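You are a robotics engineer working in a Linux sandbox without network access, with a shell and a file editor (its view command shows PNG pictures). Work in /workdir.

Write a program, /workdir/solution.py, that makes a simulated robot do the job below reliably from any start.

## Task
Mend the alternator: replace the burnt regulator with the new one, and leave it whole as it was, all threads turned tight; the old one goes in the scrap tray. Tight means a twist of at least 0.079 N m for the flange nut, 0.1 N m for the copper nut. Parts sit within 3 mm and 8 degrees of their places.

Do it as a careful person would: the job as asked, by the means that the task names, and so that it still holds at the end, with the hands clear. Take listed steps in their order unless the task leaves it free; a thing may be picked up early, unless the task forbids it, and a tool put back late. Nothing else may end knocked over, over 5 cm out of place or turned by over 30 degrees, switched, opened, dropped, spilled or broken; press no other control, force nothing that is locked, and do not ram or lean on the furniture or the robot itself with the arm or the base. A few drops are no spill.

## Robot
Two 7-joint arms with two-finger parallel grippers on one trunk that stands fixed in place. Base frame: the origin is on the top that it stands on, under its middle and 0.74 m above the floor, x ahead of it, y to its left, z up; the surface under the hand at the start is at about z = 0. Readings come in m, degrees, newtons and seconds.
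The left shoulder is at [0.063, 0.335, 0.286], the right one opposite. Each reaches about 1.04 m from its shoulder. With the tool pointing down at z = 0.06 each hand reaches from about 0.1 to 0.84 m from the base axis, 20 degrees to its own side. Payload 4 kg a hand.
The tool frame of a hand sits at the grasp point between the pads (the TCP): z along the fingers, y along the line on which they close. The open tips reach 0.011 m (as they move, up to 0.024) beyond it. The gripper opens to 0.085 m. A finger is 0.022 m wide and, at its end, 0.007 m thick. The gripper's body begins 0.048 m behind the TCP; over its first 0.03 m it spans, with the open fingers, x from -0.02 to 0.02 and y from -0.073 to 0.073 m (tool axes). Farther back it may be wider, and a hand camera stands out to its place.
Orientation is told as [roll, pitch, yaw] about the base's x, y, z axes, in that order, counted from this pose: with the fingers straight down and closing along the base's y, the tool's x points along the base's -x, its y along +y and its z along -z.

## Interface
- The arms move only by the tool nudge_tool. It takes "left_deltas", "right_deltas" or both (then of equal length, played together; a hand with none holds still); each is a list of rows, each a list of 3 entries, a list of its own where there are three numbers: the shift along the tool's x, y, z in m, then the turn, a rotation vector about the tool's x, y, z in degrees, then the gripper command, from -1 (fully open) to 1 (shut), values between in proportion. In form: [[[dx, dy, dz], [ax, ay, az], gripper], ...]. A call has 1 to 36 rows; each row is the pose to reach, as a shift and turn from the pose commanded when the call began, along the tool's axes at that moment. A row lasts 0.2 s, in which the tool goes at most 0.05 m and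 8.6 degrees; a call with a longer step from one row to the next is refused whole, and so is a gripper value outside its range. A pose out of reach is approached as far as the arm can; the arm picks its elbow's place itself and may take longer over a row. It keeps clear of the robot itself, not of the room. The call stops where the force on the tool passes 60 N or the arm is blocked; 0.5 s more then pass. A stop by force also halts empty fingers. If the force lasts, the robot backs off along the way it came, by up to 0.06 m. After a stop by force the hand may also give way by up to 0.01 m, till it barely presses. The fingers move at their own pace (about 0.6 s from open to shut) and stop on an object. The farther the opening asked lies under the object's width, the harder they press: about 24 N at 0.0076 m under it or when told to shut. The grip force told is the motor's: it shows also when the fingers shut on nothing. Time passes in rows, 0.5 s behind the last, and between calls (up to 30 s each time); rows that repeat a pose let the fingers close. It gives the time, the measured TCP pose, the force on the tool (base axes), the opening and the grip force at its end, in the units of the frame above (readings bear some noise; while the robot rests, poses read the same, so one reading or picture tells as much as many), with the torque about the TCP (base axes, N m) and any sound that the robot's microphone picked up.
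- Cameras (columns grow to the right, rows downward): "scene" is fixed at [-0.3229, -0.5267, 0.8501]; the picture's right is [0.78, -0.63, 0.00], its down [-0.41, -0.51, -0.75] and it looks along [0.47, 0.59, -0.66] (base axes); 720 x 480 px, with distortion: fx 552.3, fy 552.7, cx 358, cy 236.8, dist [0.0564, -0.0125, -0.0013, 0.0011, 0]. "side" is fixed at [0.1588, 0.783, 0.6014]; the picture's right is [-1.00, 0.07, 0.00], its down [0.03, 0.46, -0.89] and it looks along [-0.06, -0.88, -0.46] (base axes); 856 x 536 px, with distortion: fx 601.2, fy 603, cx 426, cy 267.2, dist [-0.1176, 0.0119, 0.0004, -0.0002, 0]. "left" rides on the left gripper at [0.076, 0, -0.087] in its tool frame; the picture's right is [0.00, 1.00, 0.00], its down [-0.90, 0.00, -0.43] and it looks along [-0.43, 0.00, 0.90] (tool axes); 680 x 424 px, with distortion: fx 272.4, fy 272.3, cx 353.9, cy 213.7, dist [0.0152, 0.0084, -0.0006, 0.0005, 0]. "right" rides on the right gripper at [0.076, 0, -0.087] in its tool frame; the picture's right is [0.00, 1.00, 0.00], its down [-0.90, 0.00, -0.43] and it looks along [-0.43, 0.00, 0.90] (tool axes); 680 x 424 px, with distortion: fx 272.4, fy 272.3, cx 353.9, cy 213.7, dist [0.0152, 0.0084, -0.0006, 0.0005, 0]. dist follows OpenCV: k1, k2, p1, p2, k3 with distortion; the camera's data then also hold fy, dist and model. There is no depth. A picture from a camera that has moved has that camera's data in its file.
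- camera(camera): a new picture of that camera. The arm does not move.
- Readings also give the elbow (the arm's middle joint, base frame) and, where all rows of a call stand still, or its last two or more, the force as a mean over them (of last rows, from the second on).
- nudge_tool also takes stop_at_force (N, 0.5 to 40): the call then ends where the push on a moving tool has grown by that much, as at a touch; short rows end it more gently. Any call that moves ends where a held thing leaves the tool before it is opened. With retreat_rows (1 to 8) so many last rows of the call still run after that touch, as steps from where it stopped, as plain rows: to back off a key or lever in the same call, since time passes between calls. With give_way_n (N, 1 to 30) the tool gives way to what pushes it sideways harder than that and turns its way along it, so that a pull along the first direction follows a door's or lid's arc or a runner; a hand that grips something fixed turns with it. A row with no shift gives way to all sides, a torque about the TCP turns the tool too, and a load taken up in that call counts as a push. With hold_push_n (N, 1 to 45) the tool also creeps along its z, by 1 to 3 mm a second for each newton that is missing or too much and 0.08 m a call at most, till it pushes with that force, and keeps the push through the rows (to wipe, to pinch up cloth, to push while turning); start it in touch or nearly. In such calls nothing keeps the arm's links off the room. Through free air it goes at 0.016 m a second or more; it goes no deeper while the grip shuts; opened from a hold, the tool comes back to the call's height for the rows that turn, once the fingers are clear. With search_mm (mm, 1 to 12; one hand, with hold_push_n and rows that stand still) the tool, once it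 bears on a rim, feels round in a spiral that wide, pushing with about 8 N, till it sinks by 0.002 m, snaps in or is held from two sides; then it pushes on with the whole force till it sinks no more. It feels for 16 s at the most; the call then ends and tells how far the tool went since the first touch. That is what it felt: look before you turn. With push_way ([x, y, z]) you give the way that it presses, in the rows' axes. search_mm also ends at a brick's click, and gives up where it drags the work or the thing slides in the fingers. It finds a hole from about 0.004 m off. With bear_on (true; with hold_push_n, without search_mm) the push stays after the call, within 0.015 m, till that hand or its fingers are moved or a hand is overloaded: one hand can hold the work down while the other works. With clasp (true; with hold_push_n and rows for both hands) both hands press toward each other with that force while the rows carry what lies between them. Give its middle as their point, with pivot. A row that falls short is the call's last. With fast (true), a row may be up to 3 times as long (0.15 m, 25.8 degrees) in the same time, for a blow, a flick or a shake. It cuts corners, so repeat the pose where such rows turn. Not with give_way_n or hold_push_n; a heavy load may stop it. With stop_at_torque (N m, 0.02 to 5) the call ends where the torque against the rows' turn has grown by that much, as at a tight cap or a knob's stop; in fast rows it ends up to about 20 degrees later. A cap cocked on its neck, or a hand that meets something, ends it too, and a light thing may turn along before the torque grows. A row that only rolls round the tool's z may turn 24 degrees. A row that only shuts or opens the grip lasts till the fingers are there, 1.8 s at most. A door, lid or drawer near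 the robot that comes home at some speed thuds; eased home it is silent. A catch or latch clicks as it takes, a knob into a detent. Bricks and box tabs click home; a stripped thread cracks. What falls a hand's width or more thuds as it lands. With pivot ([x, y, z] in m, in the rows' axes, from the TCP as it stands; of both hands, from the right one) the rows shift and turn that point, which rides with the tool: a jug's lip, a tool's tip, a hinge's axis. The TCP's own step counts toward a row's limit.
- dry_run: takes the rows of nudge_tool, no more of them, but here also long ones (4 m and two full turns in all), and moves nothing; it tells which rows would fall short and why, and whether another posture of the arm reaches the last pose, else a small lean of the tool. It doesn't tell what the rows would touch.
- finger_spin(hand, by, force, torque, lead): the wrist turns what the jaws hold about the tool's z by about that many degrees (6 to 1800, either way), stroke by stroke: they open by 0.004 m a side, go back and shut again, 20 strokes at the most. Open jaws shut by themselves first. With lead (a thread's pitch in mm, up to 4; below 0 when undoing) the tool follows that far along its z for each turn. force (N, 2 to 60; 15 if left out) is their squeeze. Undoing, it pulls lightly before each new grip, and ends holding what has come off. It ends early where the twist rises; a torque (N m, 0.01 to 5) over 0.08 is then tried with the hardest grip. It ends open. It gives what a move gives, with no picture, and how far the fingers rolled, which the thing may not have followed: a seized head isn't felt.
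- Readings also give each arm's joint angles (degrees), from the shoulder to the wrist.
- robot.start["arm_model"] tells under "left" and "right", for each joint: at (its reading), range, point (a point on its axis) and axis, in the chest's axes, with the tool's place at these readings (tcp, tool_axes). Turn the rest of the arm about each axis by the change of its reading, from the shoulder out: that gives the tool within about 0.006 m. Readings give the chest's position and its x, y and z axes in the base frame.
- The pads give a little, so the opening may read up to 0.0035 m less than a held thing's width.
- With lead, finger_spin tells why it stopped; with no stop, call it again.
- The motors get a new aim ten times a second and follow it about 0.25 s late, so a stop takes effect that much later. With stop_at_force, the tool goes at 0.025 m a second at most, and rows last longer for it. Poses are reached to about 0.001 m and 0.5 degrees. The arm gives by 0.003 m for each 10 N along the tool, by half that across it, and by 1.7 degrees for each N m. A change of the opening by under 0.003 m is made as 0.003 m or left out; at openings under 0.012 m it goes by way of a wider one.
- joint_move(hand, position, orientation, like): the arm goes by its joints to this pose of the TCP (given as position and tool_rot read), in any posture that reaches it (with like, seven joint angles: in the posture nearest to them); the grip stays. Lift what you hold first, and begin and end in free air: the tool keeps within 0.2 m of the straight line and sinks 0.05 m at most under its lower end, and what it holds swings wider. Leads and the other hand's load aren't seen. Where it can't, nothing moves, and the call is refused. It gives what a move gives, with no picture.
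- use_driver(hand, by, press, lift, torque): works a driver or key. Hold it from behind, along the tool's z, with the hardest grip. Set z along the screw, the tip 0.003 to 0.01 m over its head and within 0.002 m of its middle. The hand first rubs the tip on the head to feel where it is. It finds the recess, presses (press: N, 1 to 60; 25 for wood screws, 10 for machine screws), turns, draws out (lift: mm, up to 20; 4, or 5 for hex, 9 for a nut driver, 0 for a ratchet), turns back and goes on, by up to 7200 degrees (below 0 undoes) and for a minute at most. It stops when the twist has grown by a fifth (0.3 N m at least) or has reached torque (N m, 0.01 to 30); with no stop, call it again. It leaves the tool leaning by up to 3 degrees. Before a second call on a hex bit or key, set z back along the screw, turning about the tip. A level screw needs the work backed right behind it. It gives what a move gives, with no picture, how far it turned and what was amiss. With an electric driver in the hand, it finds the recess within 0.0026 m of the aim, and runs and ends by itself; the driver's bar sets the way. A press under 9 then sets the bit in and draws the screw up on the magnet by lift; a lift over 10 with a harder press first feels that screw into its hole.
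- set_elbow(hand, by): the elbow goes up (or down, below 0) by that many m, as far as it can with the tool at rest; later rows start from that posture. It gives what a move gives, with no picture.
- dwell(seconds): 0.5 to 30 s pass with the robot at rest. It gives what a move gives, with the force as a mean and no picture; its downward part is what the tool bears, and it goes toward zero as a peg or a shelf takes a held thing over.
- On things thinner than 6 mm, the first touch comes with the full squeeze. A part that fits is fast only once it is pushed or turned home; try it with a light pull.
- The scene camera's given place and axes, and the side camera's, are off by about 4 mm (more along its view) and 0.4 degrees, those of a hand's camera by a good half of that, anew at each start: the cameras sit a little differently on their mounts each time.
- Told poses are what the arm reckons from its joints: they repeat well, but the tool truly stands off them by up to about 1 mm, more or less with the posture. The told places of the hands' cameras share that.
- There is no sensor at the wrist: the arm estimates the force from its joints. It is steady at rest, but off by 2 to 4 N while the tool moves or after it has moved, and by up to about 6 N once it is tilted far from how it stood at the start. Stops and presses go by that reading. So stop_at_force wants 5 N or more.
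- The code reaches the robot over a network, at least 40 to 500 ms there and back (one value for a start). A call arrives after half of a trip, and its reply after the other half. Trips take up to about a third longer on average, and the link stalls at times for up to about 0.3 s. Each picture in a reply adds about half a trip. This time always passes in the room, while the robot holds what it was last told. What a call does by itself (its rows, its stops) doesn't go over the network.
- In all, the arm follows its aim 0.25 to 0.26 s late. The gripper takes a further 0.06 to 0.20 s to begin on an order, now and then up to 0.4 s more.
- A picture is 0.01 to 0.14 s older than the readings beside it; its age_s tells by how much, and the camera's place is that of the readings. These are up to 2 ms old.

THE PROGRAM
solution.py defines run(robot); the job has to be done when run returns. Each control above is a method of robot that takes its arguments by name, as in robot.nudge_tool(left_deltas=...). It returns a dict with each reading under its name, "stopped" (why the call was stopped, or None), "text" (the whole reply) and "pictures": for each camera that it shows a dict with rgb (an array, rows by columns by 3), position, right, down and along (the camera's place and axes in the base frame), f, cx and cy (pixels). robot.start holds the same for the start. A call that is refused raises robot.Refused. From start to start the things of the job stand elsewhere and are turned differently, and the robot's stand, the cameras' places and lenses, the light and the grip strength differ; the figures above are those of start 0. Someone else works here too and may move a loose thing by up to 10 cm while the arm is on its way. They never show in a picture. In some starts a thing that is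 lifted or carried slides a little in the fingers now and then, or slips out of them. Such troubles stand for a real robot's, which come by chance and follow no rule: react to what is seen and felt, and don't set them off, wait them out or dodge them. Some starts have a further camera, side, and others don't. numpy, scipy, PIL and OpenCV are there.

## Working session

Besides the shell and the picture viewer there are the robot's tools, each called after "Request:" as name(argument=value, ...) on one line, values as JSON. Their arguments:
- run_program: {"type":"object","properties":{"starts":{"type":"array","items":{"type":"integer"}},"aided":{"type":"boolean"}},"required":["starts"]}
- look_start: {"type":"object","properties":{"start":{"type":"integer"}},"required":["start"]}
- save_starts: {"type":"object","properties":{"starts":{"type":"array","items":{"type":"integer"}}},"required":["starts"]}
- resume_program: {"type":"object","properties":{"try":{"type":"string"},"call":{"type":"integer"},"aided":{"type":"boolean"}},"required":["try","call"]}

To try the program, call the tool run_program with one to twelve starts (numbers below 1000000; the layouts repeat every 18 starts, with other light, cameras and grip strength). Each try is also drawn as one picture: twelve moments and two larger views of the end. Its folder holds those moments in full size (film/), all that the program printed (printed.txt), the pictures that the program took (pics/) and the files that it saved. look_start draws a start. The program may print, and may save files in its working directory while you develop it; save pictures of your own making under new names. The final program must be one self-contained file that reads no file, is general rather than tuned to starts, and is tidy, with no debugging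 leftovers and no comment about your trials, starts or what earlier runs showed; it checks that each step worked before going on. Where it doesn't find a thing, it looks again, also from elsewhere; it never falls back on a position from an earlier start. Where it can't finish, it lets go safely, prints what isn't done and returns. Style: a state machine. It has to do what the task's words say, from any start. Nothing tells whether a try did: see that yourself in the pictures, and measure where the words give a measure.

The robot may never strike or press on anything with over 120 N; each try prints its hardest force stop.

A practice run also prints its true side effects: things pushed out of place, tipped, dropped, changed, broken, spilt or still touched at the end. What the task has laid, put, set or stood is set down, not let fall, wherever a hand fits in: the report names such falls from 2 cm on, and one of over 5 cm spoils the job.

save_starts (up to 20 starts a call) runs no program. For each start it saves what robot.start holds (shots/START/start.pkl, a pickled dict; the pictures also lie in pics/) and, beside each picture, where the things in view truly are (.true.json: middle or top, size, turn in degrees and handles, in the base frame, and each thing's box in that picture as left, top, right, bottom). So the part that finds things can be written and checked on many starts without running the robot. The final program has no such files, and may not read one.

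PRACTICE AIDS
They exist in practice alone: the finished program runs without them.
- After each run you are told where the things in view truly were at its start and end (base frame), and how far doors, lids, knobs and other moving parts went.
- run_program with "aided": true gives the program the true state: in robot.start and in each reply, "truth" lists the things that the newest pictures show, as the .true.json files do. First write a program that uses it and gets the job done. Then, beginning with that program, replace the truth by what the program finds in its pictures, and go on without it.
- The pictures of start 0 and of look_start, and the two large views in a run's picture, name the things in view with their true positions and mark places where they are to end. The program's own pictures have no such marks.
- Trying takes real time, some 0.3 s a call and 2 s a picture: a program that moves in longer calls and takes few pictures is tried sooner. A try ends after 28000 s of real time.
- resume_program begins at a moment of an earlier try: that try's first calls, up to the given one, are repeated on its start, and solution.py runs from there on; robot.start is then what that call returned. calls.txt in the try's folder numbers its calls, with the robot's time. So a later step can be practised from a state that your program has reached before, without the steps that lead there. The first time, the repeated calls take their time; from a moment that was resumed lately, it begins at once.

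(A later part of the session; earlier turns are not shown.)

```bash
cd /workdir && sed -n 420,900p solution.py
```

```text
# ---------------------------------------------------------------------------- vision

def camera_pose(data):
    turn = Rotation.from_matrix(np.transpose([data["right"], data["down"], data["along"]]))
    return motion(1000 * np.array(data["position"], float), turn.as_rotvec(degrees=True))


class Picture:
    """A picture from a hand's camera, with its colours taken relative to the table's white."""

    def __init__(self, data, arm):
        self.arm, self.opening, self.told = arm, arm.opening, camera_pose(data)
        self.hand = self.told @ inverse(arm.mount)
        self.focus = np.array([data["f"], data.get("fy", data["f"])])
        self.centre = np.array([data["cx"], data["cy"]])
        self.distortion = np.array(data.get("dist", np.zeros(5)), float)
        rgb = np.asarray(data["rgb"], np.float32)[..., :3]
        some = rgb[::4, ::4].reshape(-1, 3)
        grey = some[some.min(1) >= 0.7 * some.max(1)]
        white = np.median(grey[grey.sum(1) >= np.percentile(grey.sum(1), 65)], axis=0)
        self.tone = cv2.GaussianBlur(rgb / white, (0, 0), 0.6)
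        self.size = np.array(rgb.shape[1::-1])

    @property
    def camera(self):
        return self.told @ self.arm.mount_error

    @property
    def eye(self):
        return self.camera[:3, 3]

    def project(self, points, camera=None):
        x, y, z = np.moveaxis(apply(inverse(self.camera if camera is None else camera), points), -1, 0)
        x, y = x / np.maximum(z, 1e-3), y / np.maximum(z, 1e-3)
        k1, k2, p1, p2, k3 = self.distortion
        r2 = np.minimum(x * x + y * y, 3)
        scale = 1 + r2 * (k1 + r2 * (k2 + r2 * k3)) + 2 * np.clip(p1 * y + p2 * x, -0.1, 0.1)
        return np.stack([x * scale + p2 * r2, y * scale + p1 * r2], -1) * self.focus + self.centre

    def pixel_at(self, pose):
        """How wide a pixel is at this pose."""
        return math.dist(self.eye, pose[:3, 3]) / self.focus[0]

    def sight_lines(self, pixels):
        flat = ((pixels - self.centre) / self.focus).reshape(-1, 1, 2)
        flat = cv2.undistortPoints(flat, np.eye(3), self.distortion).reshape(-1, 2)
        return level(flat, 1) @ self.camera[:3, :3].T

    def clear(self, screens=(), margin=2):
        """The pixels that show neither the fingers nor any of these solids."""
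        covered = np.zeros(self.size[::-1], np.uint8)
        if screens:
            columns, rows = (np.arange(1, size, 3) for size in self.size)
            ends = self.eye + 3000 * self.sight_lines(lattice(rows, columns)[:, ::-1])
            hit = np.any([solid.blocks(self.eye, ends, swell=2) for solid in screens], axis=0)
            covered = cv2.resize(hit.reshape(len(rows), -1).astype(np.uint8), tuple(self.size),
                                 interpolation=cv2.INTER_NEAREST)
        for solid in finger_solids(self.opening):
            corners = self.project(apply(self.hand, solid.corners)).round().astype(np.int32)
            cv2.fillConvexPoly(covered, cv2.convexHull(corners), 1)
        covered[[0, -1]] = covered[:, [0, -1]] = 1
        return cv2.dilate(covered, np.ones((2 * margin + 1,) * 2, np.uint8)) == 0

    def at(self, image, pixels):
        columns, rows = np.moveaxis(np.clip(pixels + 0.5, 0, self.size - 1).astype(int), -1, 0)
        return image[rows, columns]

    def colour(self, test, blur):
        return cv2.GaussianBlur(test(*np.moveaxis(self.tone, -1, 0)), (0, 0), blur)

    def tinted(self, test, shape, middles):
        """Whether the colour shows where the shape's middle would be, for each of these points."""
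        pixel = np.median(np.linalg.norm(middles - self.eye, axis=1)) / self.focus[0]
        return self.at(self.colour(test, 0.35 * shape.radius / pixel), self.project(middles)) > 0.35

    @cached_property
    def grain(self):
        """The way across the edge at each pixel, as a complex number with twice that angle."""
        down, right = np.gradient(self.tone, axis=(0, 1))
        twice = ((right + 1j * down) ** 2).sum(2)
        distinct = ramp(np.sqrt(abs(twice) / (self.tone.mean(2) + 0.02)), 0.015, 0.06)
        return gaussian_filter(distinct * twice / (abs(twice) + 1e-9), 0.8)

    def nearest_edges(self, pixels, normals, reach):
        """How far along each normal the nearest strong edge lies, and how distinct it is."""
        steps = np.arange(-reach - 1, reach + 1.01, 0.25)
        across = pixels[:, None] + steps[:, None] * normals[:, None]
        along = normals[:, None, ::-1] * (1, -1)
        profile = sum(cv2.remap(self.tone, (across + side * along).astype(np.float32), None,
                                cv2.INTER_CUBIC) for side in (-1, 0, 1)) / 3
        slope = np.linalg.norm(profile[:, 4:] - profile[:, :-4], axis=2)
        slope /= np.sqrt(profile.mean((1, 2)) + 0.02)[:, None]
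        before, here, after, steps = slope[:, :-2], slope[:, 1:-1], slope[:, 2:], steps[3:-3]
        peaks = (here >= before) & (here > after)
        best = np.arange(len(pixels)), (peaks * here * np.exp(-(steps / reach) ** 2)).argmax(1)
        bend = np.minimum(before[best] - 2 * here[best] + after[best], -1e-6)
        shift = np.clip(0.5 * (before[best] - after[best]) / bend, -1, 1)
        return steps[best[1]] + 0.25 * shift, peaks[best] * ramp(here[best], 0.02, 0.1)


def find_pattern(pictures, pattern, xs, ys, screens, yaws=None):
    """The pose among those given at which the pattern agrees best, and how well (0 to 1)."""
    spots, places = np.vstack([pattern.inside, pattern.outside]), level(lattice(xs, ys), 0)
    layers = []
    for picture in pictures:
        clear = picture.clear(screens, margin=4)
        layers.append((picture, np.dstack([picture.colour(pattern.colour, pattern.blur) * clear, clear])))
    best = (-1, None)
    for yaw in pattern.yaws if yaws is None else yaws:
        points = places[:, None] + apply(frame(yaw=yaw), spots)
        sums = sum(picture.at(layer, picture.project(points)) for picture, layer in layers)
        share = sums[..., 0] / np.maximum(sums[..., 1], 1)
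        score = share[:, :len(pattern.inside)].mean(1) - share[:, len(pattern.inside):].mean(1)
        if score.max() > best[0]:
            best = (score.max(), frame(*places[score.argmax()], yaw))
    return best[1], best[0]


def about(pose, reach):
    x, y = pose[:2, 3]
    return x - reach, x + reach, y - reach, y + reach


def search(pictures, pattern, area, screens=()):
    """Looks for a pattern over an area (x from, x to, y from, y to), first coarsely, then finely."""
    step = pattern.step
    pose, _ = find_pattern(pictures, pattern, np.arange(*area[:2], step), np.arange(*area[2:], step), screens)
    near = np.linspace(-1.5, 1.5, 13)
    yaws = yaw_of(pose) + near * (pattern.yaws[1] - pattern.yaws[0]) if len(pattern.yaws) > 1 else None
    return find_pattern(pictures, pattern, pose[0, 3] + step * near, pose[1, 3] + step * near, screens, yaws)


def shown_edges(picture, shape, pose, clear):
    """The shape's edge points that the picture shows, their pixels and the normals there."""
    points, tangents = shape.edges(apply(inverse(pose), picture.eye))
    pixels = picture.project(apply(pose, points))
    way = picture.project(apply(pose, points + tangents)) - pixels
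    length = np.linalg.norm(way, axis=1)
    shown = picture.at(clear, pixels) & (length > 0.2)
    return points[shown], pixels[shown], way[shown, ::-1] * (1, -1) / length[shown, None]


def match_edges(picture, shape, poses, shifts, blur=0.0):
    """Which of the poses, under which of the shifts, lays the shape best on the picture's edges."""
    clear = picture.clear()
    grain, best = gaussian_filter(picture.grain * clear, blur), (-1.0, poses[0])
    for pose in poses:
        points, _, normals = shown_edges(picture, shape, pose, np.ones_like(clear))
        every = max(1, len(points) // 100)
        pixels = picture.project(apply(pose, points[::every]) + shifts[:, None])
        agreement = (picture.at(grain, pixels) @ (normals[::every] @ (1, -1j)) ** 2).real
        scores = agreement / np.maximum(picture.at(clear, pixels).sum(1), 0.5 * pixels.shape[1] + 1)
        if scores.max() > best[0]:
            best = (scores.max(), motion(shifts[scores.argmax()]) @ pose)
    return best


def fit_edges(pictures, shape, guess, slack, axes=None, start=None, reaches=(4, 3, 2, 1.5), calibrate=False):
    """Moves a shape until its edges lie on those of the pictures.

    slack tells how uncertain the guess is along and about the axes (by default its own). With
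    calibrate, the camera's place on the hand is mended too. Gives the pose and the share of
    the edges that are found.
    """
    axes, pose = (guess if given is None else given for given in (axes, start))
    arm, within = pictures[0].arm, inverse(axes) @ guess
    slack = np.r_[slack, (3, 3, 3, 0.4, 0.4, 0.4) if calibrate else np.zeros(6)]
    free, values, share = slack > 0, np.zeros(12), 0.0
    first_error, clears = arm.mount_error, [picture.clear() for picture in pictures]

    def unpack(scaled):
        values[free] = scaled * slack[free]
        return axes @ motion(values[:3], values[3:6]) @ within, first_error @ motion(values[6:9], values[9:])

    def misses(scaled, marks):
        trial, error = unpack(scaled)
        return np.concatenate([
            ((picture.project(apply(trial, points), picture.told @ error) - pixels) * normals).sum(1)
            for picture, points, pixels, normals in marks])

    def costs(change, scaled, marks, weights, scale):
        miss = misses(scaled + change, marks) / scale
        tamed = scale * np.sign(miss) * np.sqrt(np.log1p(miss * miss))
        return np.r_[weights * tamed, 0.1 * math.sqrt(len(miss) / len(marks)) * (scaled + change)]

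    step = inverse(axes) @ pose @ inverse(within)
    scaled = np.r_[step[:3, 3], turn_of(step), np.zeros(6)][free] / slack[free]
    for reach in reaches:
        marks, weights = [], []
        for picture, clear in zip(pictures, clears):
            points, pixels, normals = shown_edges(picture, shape, pose, clear)
            if len(points) >= 12:
                offsets, distinct = picture.nearest_edges(pixels, normals, reach)
                marks.append((picture, points, pixels + offsets[:, None] * normals, normals))
                weights.extend(distinct)
        if not marks:
            return pose, 0.0
        weights = np.array(weights)
        scaled += least_squares(costs, np.zeros(len(scaled)), max_nfev=8,
                                args=(scaled, marks, weights, max(0.35, reach / 4))).x
        share = np.mean((weights > 0.25) & (np.abs(misses(scaled, marks)) < 0.9))
        pose, arm.mount_error = unpack(scaled)
    return pose, float(share)


def steps_within(reach, step):
    return step * np.arange(-round(reach / step), round(reach / step) + 1)


def turned_ways(picture, kind, pose, reach):
    """The pose, turned by up to so much, in steps that the picture tells apart."""
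    step = math.degrees(2.5 * picture.pixel_at(pose) / kind.shape.radius)
    return [pose @ frame(yaw=yaw) for yaw in steps_within(0 if kind.round else min(reach, 180), step)]


def rate(picture, kind, guess, slack, axes=None):
    """How well (0 to 2) a part shows within about three times the slack of the guess, and at which pose."""
    axes = guess if axes is None else axes
    shifts = lattice(*(steps_within(3 * along, 1.6 * picture.pixel_at(guess)) for along in slack[:3]))
    poses = turned_ways(picture, kind, guess, 3 * slack[5])
    score, start = match_edges(picture, kind.shape, poses, shifts @ axes[:3, :3].T)
    slack = np.r_[slack[:5], 0 if kind.round else slack[5]]
    pose, share = fit_edges([picture], kind.shape, guess, slack, axes, start)
    return score + share, pose


def sight(picture, kind, guess, slack, axes=None, least=0.85):
    """The pose of a part that is near the guess, or None."""
    score, pose = rate(picture, kind, guess, slack, axes)
    return pose if score > least else None


def rate_in_all(pictures, kind, guess, slack):
    """Of the poses that the single pictures suggest, the one on which they agree best, with its score."""
    poses = [rate(picture, kind, guess, slack)[1] for picture in pictures]
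    scores = [np.mean([rate(picture, kind, pose, (0.5, 0.5, 0, 0, 0, 2))[0] for picture in pictures])
              for pose in poses]
    return max(scores), poses[np.argmax(scores)]


def resting(shape, turn, guess):
    """The pose at which the shape, so turned, rests with its middle over the guess."""
    points = apply(turn, shape.outline)
    return frame(*(guess[:3, 3] - (*points.mean(0)[:2], points[:, 2].min()))) @ turn


def rate_leaning(pictures, kind, guess):
    """Score and pose of a big part that lies about the guess and may lean on something."""
    shape, shifts = kind.shape, lattice(*[steps_within(15, 3)] * 2, (0, 12, 24))
    leans = [lean for lean in level(lattice(*[steps_within(45, 15)] * 2), 0) if np.linalg.norm(lean) < 50]
    ways = [[resting(shape, motion(turn=lean) @ frame(yaw=yaw), guess)
             for yaw in np.arange(0, 360, math.degrees(7 / shape.radius))] for lean in leans]
    fits = []
    for picture in pictures:
        matches = [match_edges(picture, shape, poses, shifts, blur=2.5) for poses in ways]
        for _, pose in sorted(matches, key=lambda match: -match[0])[:4]:
            fits.append(fit_edges(pictures, shape, pose, (9, 9, 9, 12, 12, 12), reaches=(7, 5, 4, 3, 2, 1.5)))
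    _, pose = rate_in_all(pictures, kind, max(fits, key=lambda fit: fit[1])[0], (1, 1, 1, 2, 2, 60))
    pose, _ = fit_edges(pictures, shape, pose, (9, 9, 9, 12, 12, 12), reaches=(5, 4, 3, 2, 1.5))
    return rate_in_all(pictures, kind, pose, (0.3, 0.3, 0.3, 0.3, 0.3, 0.3))


def scan(picture, kind, colour, places):
    """How well, and at which poses, something like a part shows among these places."""
    busy = picture.clear() & (cv2.blur(abs(picture.grain), (15, 15)) > 0.08)
    middles = places + kind.shape.middle
    shown = picture.at(busy | kind.big, picture.project(middles))
    places, found = places[shown & picture.tinted(colour, kind.shape, middles)], []
    tiles = np.unique(places // (48, 48, 80), axis=0, return_inverse=True)[1].ravel()
    for tile in np.unique(tiles):
        some = places[tiles == tile]
        poses = turned_ways(picture, kind, frame(*some[0]), 180)
        found.append(match_edges(picture, kind.shape, poses, some - some[0]))
    return [(score, pose) for score, pose in found if score > 0.25]


def bare_table(pictures, cells, screens):
    """Which cells of the table are seen with nothing on them."""
    seen, marked = np.zeros(len(cells), bool), np.zeros(len(cells), bool)
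    for picture in pictures:
        tone = cv2.GaussianBlur(picture.tone, (0, 0), 1.0)
        bright = tone.mean(2)
        slope = np.hypot(*np.gradient(bright)) / (bright + 0.1)
        plain = (slope < 0.035) & (bright > 0.3) & (np.ptp(tone, axis=2) < 0.4 * bright)
        pixels = picture.project(cells)
        shown = picture.at(picture.clear(screens, margin=6), pixels)
        seen |= shown
        marked |= shown & ~picture.at(cv2.erode(plain.astype(np.uint8), np.ones((3, 3))) > 0, pixels)
    return seen & ~marked


def cover_yaw(pictures, pose, marks):
    """The cover's pose, turned to where these bright marks on it show best."""
    turns = [pose @ frame(yaw=yaw) for yaw in range(360)]
    points = np.array([apply(turn, marks) for turn in turns])
    score = sum(picture.at((1 - picture.colour(dark, 3)) * picture.clear(), picture.project(points))
                for picture in pictures)
    return turns[int(np.argmax(score.sum(1)))]


def calibrate(close, far, guess):
    """Finds the alternator and the camera's true place on the hand from views all round it."""
    arm = close[0].arm
    arm.mount_error = np.eye(4)
    middles = [search([picture], COVER_PATTERN, about(guess, 24))[0][:2, 3] for picture in close]
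    terms = np.vstack([np.c_[np.eye(2), -picture.hand[:2, :2]] for picture in close])
    x, y, *shift = np.linalg.lstsq(terms, np.ravel(middles), rcond=None)[0]
    arm.mount_error = motion((inverse(close[0].told) @ close[0].hand)[:3, :2] @ shift)
    pose = cover_yaw(close, frame(x, y), [*level(STUDS, COVER_TOP + 6), (*COVER_LABEL, COVER_TOP)])
    return fit_edges(close + far, whole_shape(), pose, (3, 3, 0, 0, 0, 5),
                     reaches=(7, 5, 4, 3, 2, 1.5, 1.5), calibrate=True)


# ---------------------------------------------------------------------------- the arms

SHUT, WIDE = 0.0, 85.0
TOOL_AXES = np.array([1, -1, -1])
UPPER_ARM, FOREARM, WRIST_HEIGHT = 421, 314, 310
NEAREST, FARTHEST, WRIST_LIMIT, BEND_LIMIT = 250, 715, 150, 115


class Arm:
    """One arm: its readings and its moves."""

    def __init__(self, robot, side):
        self.robot, self.side = robot, side
        self.sign = 1 if side == "left" else -1
        self.shoulder = np.array([60.0, 330.0 * self.sign, 286.0])
        self.read(robot.start)
        self.mount = inverse(self.pose) @ camera_pose(robot.start["pictures"][side])
        self.mount_error = np.eye(4)
        self.aim, self.jaws = self.pose, WIDE

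    def read(self, reply):
        turn = Rotation.from_euler("xyz", reply[f"{self.side}_tool_rot"], degrees=True)
        self.pose = motion(1000 * np.array(reply[f"{self.side}_position"], float),
                           turn.as_rotvec(degrees=True)) @ frame(yaw=180)
        self.opening = 1000 * reply[f"{self.side}_width"]
        self.stopped = reply.get("stopped")
        self.joints = np.array(reply[f"{self.side}_joint angles"], float)
        last_joint = -self.sign * self.joints[6]
        self.wrist = last_joint + wrap(self.wrist_at(self.pose) - last_joint)

    def look(self):
        return Picture(self.robot.camera(camera=self.side)["pictures"][self.side], self)

    def bearing(self, pose):
        x, y = pose[:2, 3] - self.shoulder[:2]
        return math.degrees(math.atan2(y, x))

    def wrist_at(self, pose):
        return wrap(yaw_of(pose) - self.bearing(pose))

    def with_wrist(self, pose, wrist):
        return frame(*pose[:3, 3], self.bearing(pose) + wrist)

    @property
    def aside(self):
        """A pose that is out of the other arm's way."""
        return self.with_wrist(frame(300, 520 * self.sign, 420), -35 * self.sign)

    def links(self, pose):
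        """Where elbow and wrist are for this pose, with the elbow at its highest."""
        wrist = apply(pose, (0, 0, WRIST_HEIGHT))
        span = math.dist(wrist, self.shoulder)
        out = (wrist - self.shoulder) / span
        up, along = (0, 0, 1) - out[2] * out, (span ** 2 + UPPER_ARM ** 2 - FOREARM ** 2) / (2 * span)
        height = math.sqrt(max(0.0, UPPER_ARM ** 2 - along ** 2))
        return self.shoulder + along * out + height * up / np.linalg.norm(up), wrist

    def reaches(self, pose):
        elbow, wrist = self.links(pose)
        return (NEAREST <= math.dist(wrist, self.shoulder) <= FARTHEST + 1
                and abs(self.wrist_at(pose)) <= WRIST_LIMIT + 1
                and (elbow - wrist) @ pose[:3, 2] >= FOREARM * math.cos(math.radians(BEND_LIMIT)))

    def under_ceiling(self, pose):
        """The pose, lowered as far as the arm's length asks."""
        wrist = apply(pose, (0, 0, WRIST_HEIGHT)) - self.shoulder
        return raised(pose, min(0.0, math.sqrt(max(0.0, FARTHEST ** 2 - wrist[:2] @ wrist[:2])) - wrist[2]))

    def line(self, start, end, step=45.0, turn_step=8.0):
        """Poses on a straight line, turning the way that the wrist allows."""
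        turn = self.wrist_at(end) - self.wrist_at(start) + self.bearing(end) - self.bearing(start)
        shift, lean = end[:3, 3] - start[:3, 3], lean_of(end) - lean_of(start)
        count = math.ceil(max(0.1, np.linalg.norm(shift) / step, math.hypot(turn, *lean) / turn_step))
        return [motion(start[:3, 3] + share * shift, lean_of(start) + share * lean)
                @ frame(yaw=yaw_of(start) + share * turn) for share in np.arange(1, count + 1) / count]

    def lines(self, corners, step=45.0, turn_step=8.0):
        return [pose for start, end in zip(corners, corners[1:])
                for pose in self.line(start, end, step, turn_step)]

    def righting(self, pose):
        """Poses on the way from a leaning pose up to an upright one."""
        upright = self.under_ceiling(frame(*pose[:2, 3], 220, yaw_of(pose)))
        return self.lines([pose, raised(pose, 50), upright], step=20)

    def rows(self, poses, jaws):
        rows, last = [], np.zeros(3)
        for pose, width in zip(poses, jaws):
            step = inverse(self.aim) @ pose
            turn = turn_of(step)
            if np.linalg.norm(turn - last) > 180:
                turn *= 1 - 360 / np.linalg.norm(turn)
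            last = turn
            rows.append([(step[:3, 3] * TOOL_AXES / 1000).tolist(), (turn * TOOL_AXES).tolist(),
                         float(np.clip(1 - 2 * width / WIDE, -1, 1))])
        return {f"{self.side}_deltas": rows}

    def can_follow(self, poses):
        some = poses[::-1][::math.ceil(len(poses) / 30)][::-1]
        return "every row is in reach" in self.robot.dry_run(**self.rows(some, [self.jaws] * len(some)))

    def play(self, poses, jaws=None, touching=False, **options):
        """Runs through the poses with the jaws so wide at each; tells whether the last was reached."""
        jaws = jaws or [self.jaws] * len(poses)
        for first in range(0, len(poses), 36):
            some, widths = poses[first:first + 36], jaws[first:first + 36]
            self.read(self.robot.nudge_tool(**self.rows(some, widths), **options))
            self.jaws, miss = widths[-1], inverse(some[-1]) @ self.pose
            if self.stopped or np.linalg.norm(miss[:3, 3]) > 8:
                self.aim = self.pose
                return False
            self.aim = some[-1] if touching else some[-1] @ motion(0.4 * miss[:3, 3], 0.4 * turn_of(miss))
        return True

    def go(self, pose, step=45.0, **options):
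        return self.play(self.line(self.aim, pose, step) + [pose], **options)

    def rise(self, by, step=45.0):
        """Goes straight up by so much, or as far as the arm's length allows."""
        goal = self.under_ceiling(raised(self.aim, by))
        if goal[2, 3] > self.aim[2, 3]:
            self.go(goal, step)

    def feel(self, pose, step=3.0, force=8.0):
        """Goes slowly to a pose, or to the first touch on the way."""
        return self.go(pose, step, touching=True, stop_at_force=force)

    def set_jaws(self, width):
        self.play([self.aim], [width], touching=True)

    @staticmethod
    def rolled(start, turn, rise=0.0):
        count = max(1, math.ceil(abs(turn) / 23.5))
        return [start @ frame(z=rise * share, yaw=turn * share)
                for share in np.arange(1, count + 1) / count]

    def roll(self, turn, rise=0.0):
        return self.play(self.rolled(self.aim, turn, rise), touching=True)

    def unwind_wrist(self):
        if abs(self.wrist) > WRIST_LIMIT + 1:
            self.roll(math.copysign(WRIST_LIMIT - 5, self.wrist) - self.wrist)

    @property
    def twisted(self):
        """Whether the joints along the arm have wound up toward their ends."""
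        return np.abs(self.joints[[0, 2, 4]]).max() > 145

    def untwist(self, pose):
        """Goes to the pose with those joints near their middles, by way of a lower elbow if need be."""
        half = self.sign * self.bearing(pose) / 2
        turn = Rotation.from_matrix((pose @ frame(yaw=180))[:3, :3]).as_euler("xyz", degrees=True)
        for elbow in (-40, -40, 80):
            try:
                self.read(self.robot.joint_move(
                    hand=self.side, position=(pose[:3, 3] / 1000).tolist(), orientation=turn.tolist(),
                    like=[-half, 5, half, 80, 0, 95, -self.sign * self.wrist_at(pose)]))
                break
            except self.robot.Refused:
                self.shift_elbow(elbow)
        self.aim = self.pose

    def shift_elbow(self, by):
        self.read(self.robot.set_elbow(hand=self.side, by=by / 1000))

    def lean(self, poses):
        """Runs through poses that lean the hand far over, and lifts the elbow again and again."""
```

```bash
cd /workdir && sed -n 900,1400p solution.py
```

```text
        """Runs through poses that lean the hand far over, and lifts the elbow again and again."""
        for first in range(0, len(poses), 4):
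            self.shift_elbow(200)
            if not self.play(poses[first:first + 4]):
                return False
        return True

    def regrip(self, turn, opening, at=None):
        """Opens, goes to a pose close by if one is given, rolls and shuts again."""
        poses = [self.aim] if at is None else [self.aim, at]
        poses += self.rolled(poses[-1], turn)
        return self.play(poses + poses[-1:], [opening] * len(poses) + [SHUT], touching=True)

    def spin(self, turn, lead, torque):
        """Lets the wrist turn a nut; tells whether the twist has stopped it."""
        self.read(self.robot.finger_spin(hand=self.side, by=turn, lead=lead, torque=torque))
        self.aim, self.jaws = self.pose, self.opening
        return bool(self.stopped)


# ---------------------------------------------------------------------------- the bench

WORK_AREA = (-50, 560, -380, 380)
HOVER, APPROACH = 45, 30


@dataclass(eq=False)
class Grasp:
    """Where the hand takes a part, in the part's frame.

    serves tells whether the part can be fitted from this grasp or, if it is tipped, turned over.
    flaw grows as it holds the part off its middle or askew.
    """
    pose: np.ndarray
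    width: float
    opening: float
    serves: bool = True
    flaw: float = 0.0

    @property
    def least(self):
        """The least opening at which it holds. From a grasp that only moves it, a part may turn."""
        return self.width - 3 if self.serves else 0.5 * self.width

    @property
    def most(self):
        return self.width + (2 if self.serves else 4.5)

    def leant(self, lean, shift):
        """The same grasp, shifted along the pads and leant over the fingertips' lower corner."""
        corner = frame(11 * np.sign(lean), 0, -finger_reach(self.width))
        tipping = corner @ motion(turn=(0, lean, 0)) @ inverse(corner)
        return replace(self, pose=self.pose @ frame(shift) @ tipping)

    def cramped(self, lean, shift, aside):
        """The same grasp with the jaws less open, and leant over one fingertip's outer edge too."""
        opening = self.width + 8
        edge = frame(0, -np.sign(aside) * (opening / 2 + 7.5), -finger_reach(self.width))
        pose = self.leant(lean, shift).pose @ edge @ motion(turn=(aside, 0, 0)) @ inverse(edge)
        return replace(self, pose=pose, opening=opening, serves=self.serves and shift == aside == 0)

    def resembles(self, other):
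        step = inverse(self.pose) @ other.pose
        return np.linalg.norm(step[:3, 3]) < 10 and angle_of(step) < 20


@dataclass(eq=False)
class Kind:
    """What parts of one kind share while they rest on the same side.

    travel is the way from clear of the studs to the seat. A tipped kind leans by tilt toward
    its x, and is let go with the hand leaning back by lean.
    """
    shape: Shape
    bodies: tuple
    grasps: list
    travel: float
    symmetry: int = 360
    pitch: float = 0.0
    thread: float = 0.0
    tilt: float = 0.0
    lean: float = 0.0

    @property
    def round(self):
        """Whether it looks the same however it is turned about the upright."""
        return self.symmetry < 360

    @property
    def big(self):
        return self.shape.radius > 30

    @property
    def least_score(self):
        """How well it has to show where it is expected. Small and tipped parts show faintly."""
        return 0.85 if self.big and not self.tilt else 0.65

    @cached_property
    def skin(self):
        return np.vstack([body.skin(8) for body in self.bodies])

    @cached_property
    def other_grasps(self):
        """Grasps all over it that only serve to move it."""
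        shape, grasps = self.shape, []
        points = np.vstack([shape.outline, *(apply(shape.pose, solid.skin(3)) for solid in shape.solids)])
        for yaw, x in itertools.product(range(0, 360, 15), steps_within(shape.radius - 4, 7)):
            hand = frame(yaw=yaw) @ frame(x=x)
            along, across, up = apply(inverse(hand), points).T
            tips = up[abs(along) < 11].max(initial=20.5) - 18
            whole, inner = (across[(abs(along) < half) & (up > tips)] for half in (13, 7))
            if len(inner) and (width := np.ptp(whole)) < min(60, np.ptp(inner) + 1.5):
                pose = hand @ frame(0, whole.min() + width / 2, tips + finger_reach(width))
                flaw = apart(pose, frame()) / 5 + 4 * abs(math.sin(math.radians(2 * yaw))) * (not self.round)
                grasps.append(Grasp(pose, width, width + 12, False, flaw))
        return grasps

    def tipped(self, tilt, grasps, lean=64, yaw=0, symmetry=360, shape=None):
        """The same part, turned by yaw about its own axis and then tipped over."""
        shape, rest = shape or self.shape, motion(turn=(0, tilt, 0)) @ frame(yaw=yaw)
        points = apply(rest, shape.outline)
        low, high = points.min(0), points.max(0)
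        rest = frame(*-(low + high)[:2] / 2, -low[2]) @ rest
        bodies = tuple(body.moved(rest) for body in self.bodies)
        return Kind(shape.moved(rest), bodies, grasps, self.travel, symmetry, tilt=tilt, lean=lean)


def grasps_about(x, z, width, yaws):
    return [Grasp(frame(x, 0, z, yaw), width, width + 14) for yaw in yaws]


def turning(x, z, width, yaws=(0,), lean=0):
    """Grasps of a tipped part at x, from which it can be turned over."""
    return [grasp.leant(lean, -4 if lean else 6) for grasp in grasps_about(x, z, width, yaws)]


def round_kind(shape, radius, height, width, grip_height, travel, symmetry=360, **more):
    grasps = grasps_about(0, grip_height, width, range(30, 390, 60 if symmetry == 60 else 15))
    return Kind(shape, (column(circle(0, 0, radius, 12), 0, height),), grasps, travel, symmetry, **more)


def nut_rests(flange, flats, bore, pitch, thread, travel):
    nut = round_kind(nut_shape(flange, flats, bore), flange / 2, 8.8, flats, 26.5, travel, 60,
                     pitch=pitch, thread=thread)
    on_side, on_head = (lying_nut_shape(flange, flats, bore, on_flat) for on_flat in (True, False))
    return (nut, nut.tipped(104, turning(-3.5, 26.5, flange), shape=on_side),
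            nut.tipped(180, turning(0, 26.5, flange, range(0, 360, 15)), symmetry=15, shape=on_head))


FLANGE_NUT_RESTS = nut_rests(14, 10.1, 6, pitch=1.0, thread=6.3, travel=18)
COPPER_NUT_RESTS = nut_rests(17, 12.9, 8, pitch=1.25, thread=7.5, travel=20)
BUSH = round_kind(bush_shape(), 10.5, 12, 20.9, 26, 32, symmetry=15)
BUSH_RESTS = BUSH, BUSH.tipped(90, turning(0, 27, 20.9))
COVER = replace(round_kind(cover_shape(), 66, 48, 27.1, 57, 64),
                bodies=(column(circle(0, 0, 66, 12), 0, 32), column(circle(0, 0, 14, 8), 32, 48)))
COVER_RESTS = COVER, COVER.tipped(
    180, [Grasp(frame(z=52, yaw=yaw) @ frame(y=-63), 3, 20) for yaw in range(0, 360, 15)],
    shape=hollow_cover_shape())
GUARD = Kind(guard_shape(), (box((-17.5, 12.5), (-12.5, 12.5), (0, 23)),),
             grasps_about(2, 35, 24.7, (0, 180)), 27)
GUARD_RESTS = (GUARD, GUARD.tipped(61, turning(0, 27, 24.7), yaw=180),
               GUARD.tipped(90, turning(0, 28, 24.7, lean=26)),
               GUARD.tipped(180, turning(-2.5, 29, 24.7, lean=26)))
REGULATOR = Kind(
    regulator_shape(), (box((-29.4, 16.5), (-21.6, 21.6), (0, 22)), box((-6.4, 6.4), (-46.4, 46.4), (0, 24))),
    grasps_about(-20, 25, 43.9, (0, 180)), 45)
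NEW_RESTS = (REGULATOR, REGULATOR.tipped(90, turning(-5, 45.5, 43.9, lean=26)),
             REGULATOR.tipped(90, turning(-3, 62, 14, lean=15), yaw=180, lean=70),
             REGULATOR.tipped(180, turning(0, 28, 46, (0, 180), lean=45), lean=76, yaw=90))
BURNT_RESTS = (REGULATOR, *(replace(kind, grasps=[]) for kind in NEW_RESTS[1:]))


class Place(enum.Enum):
    SEAT, HAND, LOOSE, TRAY, UNKNOWN = range(5)


@dataclass(eq=False)
class Part:
    """rests are the kinds as which it can lie, the upright one first; kind is how it lies now.

    seat is in the alternator's frame. rise is how far a nut that is not tight stands above it.
    strayed tells that it has been searched for and found since it was last set down.
    misses tells as which kind, where and with which grasp it has not been got since it was last held.
    """
    name: str
    colour: object
    rests: tuple
    seat: np.ndarray
    place: Place = Place.SEAT
    pose: np.ndarray = None
    rise: float = None
    strayed: bool = False
    misses: list = field(default_factory=list)

    def __post_init__(self):
        self.kind = self.rests[0]

    def missed(self, kind, pose):
        """The grasps with which it has not been got from here, when it was taken to lie so."""
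        return [grasp for other, place, grasp in self.misses
                if kind is other and math.dist(pose[:3, 3], place[:3, 3]) < 8]

    @property
    def look_height(self):
        """The hand's height above it for a close look."""
        return self.rests[0].grasps[0].pose[2, 3] + HOVER

    @property
    def leans(self):
        return abs(lean_of(self.pose)).max() > 0.01

    @property
    def astray(self):
        """Whether it lies about otherwise than upright at a place that was chosen for it."""
        return self.place is Place.LOOSE and (self.strayed or self.kind.tilt > 0)

    @property
    def on_top(self):
        """Whether it is on the alternator, in its seat or not."""
        return self.place is Place.SEAT or self.place is Place.LOOSE and self.pose[2, 3] > 100


@cache
def hand_skin(opening):
    return np.vstack([solid.skin(8) for solid in (*finger_solids(opening), *WRIST_SOLIDS)])


def gap(poses, points, obstacles):
    """The least distance from the obstacles that the points keep at all these poses."""
    points = np.vstack([apply(pose, points) for pose in poses]).astype(np.float32)
    low, high = points.min(0) - 30, points.max(0) + 30
    return min([solid.gap(points).min() for solid in obstacles
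                if (solid.corners.max(0) > low).all() and (solid.corners.min(0) < high).all()] + [30])


def over_table(point):
    return WORK_AREA[0] < point[0] < WORK_AREA[1] and WORK_AREA[2] - 30 < point[1] < WORK_AREA[3] + 30


class Bench:
    """What is known of the table and of what stands on it."""
    CELL = 4
    XS, YS = np.arange(-40, 621, CELL), np.arange(-420, 521, CELL)
    CELLS = level(lattice(XS, YS), 0)

    def __init__(self, parts):
        self.parts = parts
        self.alternator = self.wall = self.leaflet = self.tray = self.bare = None
        self.kept_free, self.spoilt = [], []

    def on_alternator(self, solids):
        return [solid.moved(self.alternator) for solid in solids]

    def landmarks(self, alternator=True):
        """The big things, as far as they have been found."""
        solids = [*POST_SOLIDS, *(column(circle(60, y, 58, 12), 0, 340) for y in (-330, 330))]
        if alternator and self.alternator is not None:
            solids += self.on_alternator(ALTERNATOR_SOLIDS)
        if self.wall is not None:
            solids.append(WALL_SOLID.moved(self.wall))
        if self.leaflet is not None:
            solids.append(LEAFLET_SOLID.moved(self.leaflet))
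        if self.tray is not None:
            solids += [wall.moved(self.tray) for wall in TRAY_WALLS]
        return solids

    def lying(self, but=None):
        return [body.moved(part.pose) for part in self.parts for body in part.kind.bodies
                if part.place in (Place.LOOSE, Place.TRAY) and part is not but]

    def obstacles(self, but=None, alternator=True):
        return self.landmarks(alternator) + self.lying(but)

    def superstructure(self):
        """What stands on the alternator: its studs and the parts that are seated."""
        seated = [body.moved(part.seat) for part in self.parts for body in part.kind.bodies
                  if part.place is Place.SEAT]
        return self.on_alternator([*STUD_SOLIDS, *seated])

    def in_tray(self, part):
        return TRAY_SOLID.moved(self.tray).gap(apply(part.pose, part.kind.skin) + (0, 0, 1)).max() < 0

    def ground(self, part, eye, top):
        """Places in view on which a lost part may lie, with the alternator's top so high."""
        plate, body = self.on_alternator(ALTERNATOR_SOLIDS[:2])
        open_cells = binary_dilation(self.bare.reshape(len(self.XS), -1), iterations=4).ravel()
        for solid in self.landmarks():
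            open_cells |= solid.gap(self.CELLS) < 60
        cells = self.CELLS[open_cells & (np.linalg.norm(self.CELLS[:, :2] - eye[:2], axis=1) < 1.2 * eye[2])]
        places = (cells[:, None] + level(lattice((-1, 1), (-1, 1)), 0)).reshape(-1, 3)
        for solid, z in ((TRAY_SOLID.moved(self.tray), TRAY_FLOOR), (plate, 12), (body, top)):
            places[solid.gap(places + (0, 0, 1)) < 0, 2] = z
        for solid in self.landmarks() if part.kind.big else self.obstacles(but=part):
            places = places[~solid.blocks(eye, places + (0, 0, 8), swell=-1) | (places[:, 2] == top)]
        return places[self.vacant(part, places)]

    def vacant(self, part, places):
        """Which of the places are not taken up by a bolt or a part. A big part may push others away."""
        solids = self.on_alternator(BOLT_SOLIDS) + ([] if part.kind.big else self.lying(but=part))
        solids += self.superstructure() if part.rests[0].pitch else []
        return np.all([solid.gap(places + (0, 0, 5)) > 3.5 for solid in solids], axis=0)

    def was_bare(self, pose):
        return self.bare[np.linalg.norm(self.CELLS - pose[:3, 3], axis=1).argmin()] and pose[2, 3] < 1

    def room(self, arm, pose, opening, obstacles):
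        """How clear the hand stays when it comes to this pose along its fingers."""
        skin = hand_skin(round(opening))
        if not (arm.reaches(pose) and arm.reaches(raised(pose, 110))) or apply(pose, skin)[:, 2].min() < 0.5:
            return -1
        return gap([pose, *(raised(pose @ frame(z=APPROACH), by) for by in (0, 30))], skin, obstacles)

    def lookout(self, arm, pose, above, wrists=(0, 60, -60, 120, -120)):
        """A free pose of the hand, at least so high above this one, from which its camera sees it."""
        obstacles, spot = self.obstacles(), pose[None, :3, 3] + (0, 0, 8)
        screens = [solid for solid in obstacles if solid.gap(spot) > 8]
        choices = itertools.product((False, True), (0, 50, 110, 180), (-0.3, 0.3), wrists)
        for hidden, more, back, wrist in choices:
            hand = arm.with_wrist(raised(pose, above + more), wrist) @ frame(x=back * (above + more))
            eye = (hand @ arm.mount)[:3, 3]
            if (arm.reaches(hand) and over_table(hand[:3, 3])
                    and (hidden or not any(solid.blocks(eye, spot) for solid in screens))
                    and gap([hand, raised(hand, 40)], hand_skin(WIDE), obstacles) >= 15):
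                return hand
        return None

    def elbow_room(self, part, reserved=()):
        """For each cell, how far the bare table goes on about it when the part is away."""
        free = self.bare.copy()
        for solid in (*self.obstacles(but=part), *reserved, TRAY_SOLID.moved(self.tray)):
            free &= solid.gap(self.CELLS + (0, 0, 4)) > 0
        for spot in self.spoilt:
            free &= np.linalg.norm(self.CELLS - spot[:3, 3], axis=1) > 10
        free = np.pad(free.reshape(len(self.XS), -1), 1).astype(np.uint8)
        return self.CELL * cv2.distanceTransform(free, cv2.DIST_L2, 5)[1:-1, 1:-1]

    def turning_spots(self, arm, part, release):
        """Poses on the table at which the leaning hand can let go of the part, the best first."""
        distance, obstacles = self.elbow_room(part), self.obstacles(but=part)
        skin, places = hand_skin(round(release.opening)), self.CELLS[:, :2]
        low, spare = skin[apply(release.pose, skin)[:, 2] < 25], distance.ravel() - part.kind.shape.radius
        span = np.linalg.norm(places - arm.shoulder[:2], axis=1)
        in_reach = np.minimum(span - NEAREST, FARTHEST - span)
        worth = (np.minimum(spare, 55) + np.minimum(in_reach, 50)
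                 - 0.05 * np.linalg.norm(places - self.alternator[:2, 3], axis=1))
        usable = (spare >= 5) & (in_reach > 20) & (places[:, 0] > 40) & (places % (4 * self.CELL) == 0).all(1)
        for place in places[usable][np.argsort(-worth[usable])]:
            poses = [frame(*place, yaw=yaw) for yaw in range(0, 360, 15)]
            for pose in sorted(poses, key=lambda pose: abs(abs(arm.wrist_at(pose)) - 50)):
                hand = pose @ release.pose
                cells = ((apply(hand, low)[:, :2] - places[0]) / self.CELL).round().astype(int)
                forearm = between(*arm.links(hand), 30)
                if (distance[tuple(np.clip(cells, 0, np.array(distance.shape) - 1).T)].all()
                        and over_table(forearm[-1])
                        and all(solid.gap(forearm).min() > 60 for solid in obstacles)
                        and self.room(arm, hand, release.opening, obstacles) >= 8
                        and gap(arm.righting(hand), skin, obstacles) >= 8):
                    yield pose

    def spots(self, arm, part, near):
        """Bare places for a part, the handiest first: for each, the poses in which it fits there."""
        distance = self.elbow_room(part, self.kept_free)
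        steps, yaws = self.CELL * np.arange(-17, 18), np.arange(0, 360, 15)
        spare = []
        for yaw in yaws:
            patch = apply(frame(yaw=-yaw), level(lattice(steps, steps), 4))
            footprint = np.any([body.gap(patch) < 1 for body in part.kind.bodies], axis=0)
            spare.append(cv2.erode(distance, footprint.reshape(len(steps), -1).astype(np.uint8)).ravel())
        spare, places = np.array(spare), self.CELLS[:, :2]
        span = np.linalg.norm(places - arm.shoulder[:2], axis=1)
        cost = np.linalg.norm(places - near[:2, 3], axis=1) - 12 * np.minimum(spare.max(0), 38)
        usable = ((spare.max(0) >= 8) & (span > NEAREST + 10) & (span < FARTHEST - 30)
                  & (places[:, 0] > 20) & (np.abs(places[:, 1]) <= arm.shoulder[1] + 10))
        while usable.any():
            best = np.where(usable, cost, np.inf).argmin()
            usable &= np.linalg.norm(places - places[best], axis=1) > 15
            enough = spare[:, best] >= max(8, min(24, spare[:, best].max() - 4))
            yield [frame(*places[best], yaw=yaw) for yaw in yaws[enough]]

    def way(self, arm, goal, load=()):
        """A clear way up, across and down to the goal, as low as can be, or None."""
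        start, obstacles = arm.aim, self.obstacles()
        points = np.vstack([hand_skin(round(max(arm.opening, arm.jaws))), *load])
        lowest = max(start[2, 3], goal[2, 3], 100 if apart(start, goal) > 30 else 0)
        heights = [*np.arange(lowest, max(lowest, 400) + 1, 15), *np.arange(100, lowest, 30)]
        middle = frame(*(start[:3, 3] + goal[:3, 3]) / 2)
        for margin, ahead, z in itertools.product((10, 3), (None, 50, 110), heights):
            hubs = [] if ahead is None else [
                arm.with_wrist(frame(x=ahead) @ middle, arm.wrist_at(end)) for end in (start, goal)]
            corners = [at_height(corner, max(z, corner[2, 3])) for corner in (start, *hubs, goal)]
            across = [arm.under_ceiling(pose) for pose in corners[:1] + arm.lines(corners, 22, 16)]
            if all(map(arm.reaches, across[1:])) and gap(across, points, obstacles) >= margin:
                across = [arm.under_ceiling(pose) for pose in corners[:1] + arm.lines(corners, 35, 7.5)]
                poses = arm.lines([start, *across, goal])
                if arm.can_follow(poses):
                    return poses + [goal]
        return None


# ---------------------------------------------------------------------------- the job

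SURVEY_VIEWS = [frame(x, y, 380, -90) for x, y in ((330, 170), (305, -205), (120, -225), (170, 100))]
MORE_VIEWS = [frame(x, y, 330, -60) for x, y in ((250, -40), (150, -120), (290, 270), (400, 40))]
SWEEP = [frame(x, y) for x, y in lattice(range(30, 551, 130), range(-330, 451, 130))]
MEETING = frame(380, 0, 440)
STROKE = 240
FEELERS = ((0, 0), (1.3, 0), (-1.3, 0), (0, 1.3), (0, -1.3), (2.6, 0), (-2.6, 0))
MOST_TRIES = 14


class State(enum.Enum):
    (SURVEY, NEXT, TAKE_OFF, PICK_UP, PUT_ASIDE, TURN_OVER, HAND_OVER, SCRAP, FIT, TIGHTEN,
     SEARCH, BACK_OFF, INSPECT, GIVE_UP, DONE) = range(15)


class Job:
    """The state machine. Each state is a method that does one step and names the next state."""

    def __init__(self, robot):
        self.left, self.right = Arm(robot, "left"), Arm(robot, "right")
        self.arm = self.right
        self.cover = Part("alternator cover", dark, COVER_RESTS, frame(z=COVER_SEAT))
        self.layers = [
            Part("copper nut", copper, COPPER_NUT_RESTS, frame(*TERMINAL, COVER_TOP + 12)),
            Part("insulating bush", red, BUSH_RESTS, frame(*TERMINAL, COVER_TOP)),
            *(Part("flange nut", grey, FLANGE_NUT_RESTS, frame(*stud, COVER_TOP)) for stud in STUDS),
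            self.cover, Part("slip ring guard", grey, GUARD_RESTS, frame(z=HUB_TOP))]
        self.burnt = Part("burnt regulator", brown, BURNT_RESTS, frame(STUDS[0][0], 0, HUB_TOP))
        self.new = Part("new regulator", blue, NEW_RESTS, self.burnt.seat, Place.UNKNOWN)
        self.bench = Bench([*self.layers, self.burnt, self.new])
        self.part = self.grasp = self.grip = None
        self.felt, self.trims = [], 0

    def run(self):
        state, visits = State.SURVEY, collections.Counter()
        while state is not State.DONE:
            visits[state, self.part] += 1
            if state in (State.BACK_OFF, State.PICK_UP) and visits[state, self.part] > MOST_TRIES:
                state = State.GIVE_UP
            try:
                state = self.step(state)
            except Exception as trouble:
                print(f"{self.part.name if self.part else 'survey'}: {trouble}")
                state = State.BACK_OFF

    def step(self, state):
        return getattr(self, state.name.lower())()

    # ------------------------------------------------------------------------ states

    def survey(self):
        arm, bench = self.use(self.left), self.bench
        views = [self.view(pose) for pose in SURVEY_VIEWS]
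        bench.wall = bench.leaflet = bench.tray = None
        bench.alternator = guess = self.find(views, "alternator", COVER_PATTERN, POST_SOLIDS)
        bench.leaflet = self.find(views, "leaflet", LEAFLET_PATTERN, bench.landmarks())
        bench.wall = self.find(views, "wall", WALL_PATTERN, bench.landmarks(), (450, 800, -5, 5))
        close = [self.view(arm.with_wrist(at_height(guess, z), wrist) @ frame(x=-15))
                 for z, wrist in ((270, 0), (220, 120), (220, 0), (220, -120))]
        bench.alternator, share = calibrate(close, [views[0], views[3]], guess)
        if share < 0.55:
            raise Trouble("the alternator is not seen well")
        bench.tray = self.find(views, "scrap tray", TRAY_PATTERN, bench.landmarks())
        self.new.pose = self.find(views, "new regulator", REGULATOR_PATTERN, bench.landmarks())
        self.new.place = Place.LOOSE
        bench.bare = bare_table(views, bench.CELLS, bench.landmarks())
        for body in bench.lying():
            bench.bare |= body.gap(bench.CELLS) < 8
        bench.kept_free = [COVER.bodies[0].moved(self.parking(self.cover, COVER.grasps[0]))]
        return State.NEXT

    def next(self):
        for self.part in self.layers:
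            if self.part.astray and self.way_to_take():
                return State.PICK_UP
        self.part = self.due()
        if self.part is None:
            return State.INSPECT
        return State.TAKE_OFF if self.part.place is Place.SEAT else State.PICK_UP

    def take_off(self):
        part = self.part
        self.use(self.left)
        if part.kind.pitch:
            self.unscrew()
        else:
            self.grasp = next(iter(self.good_grasps(self.left, part.kind.grasps, self.seat(part))), None)
            self.take(self.seat(part))
        self.lift()
        if part.kind.pitch:
            self.trim_camera()
        return self.errand()

    def pick_up(self):
        self.locate()
        self.take(self.part.pose)
        self.lift()
        return self.errand()

    def put_aside(self):
        if self.part is self.cover:
```

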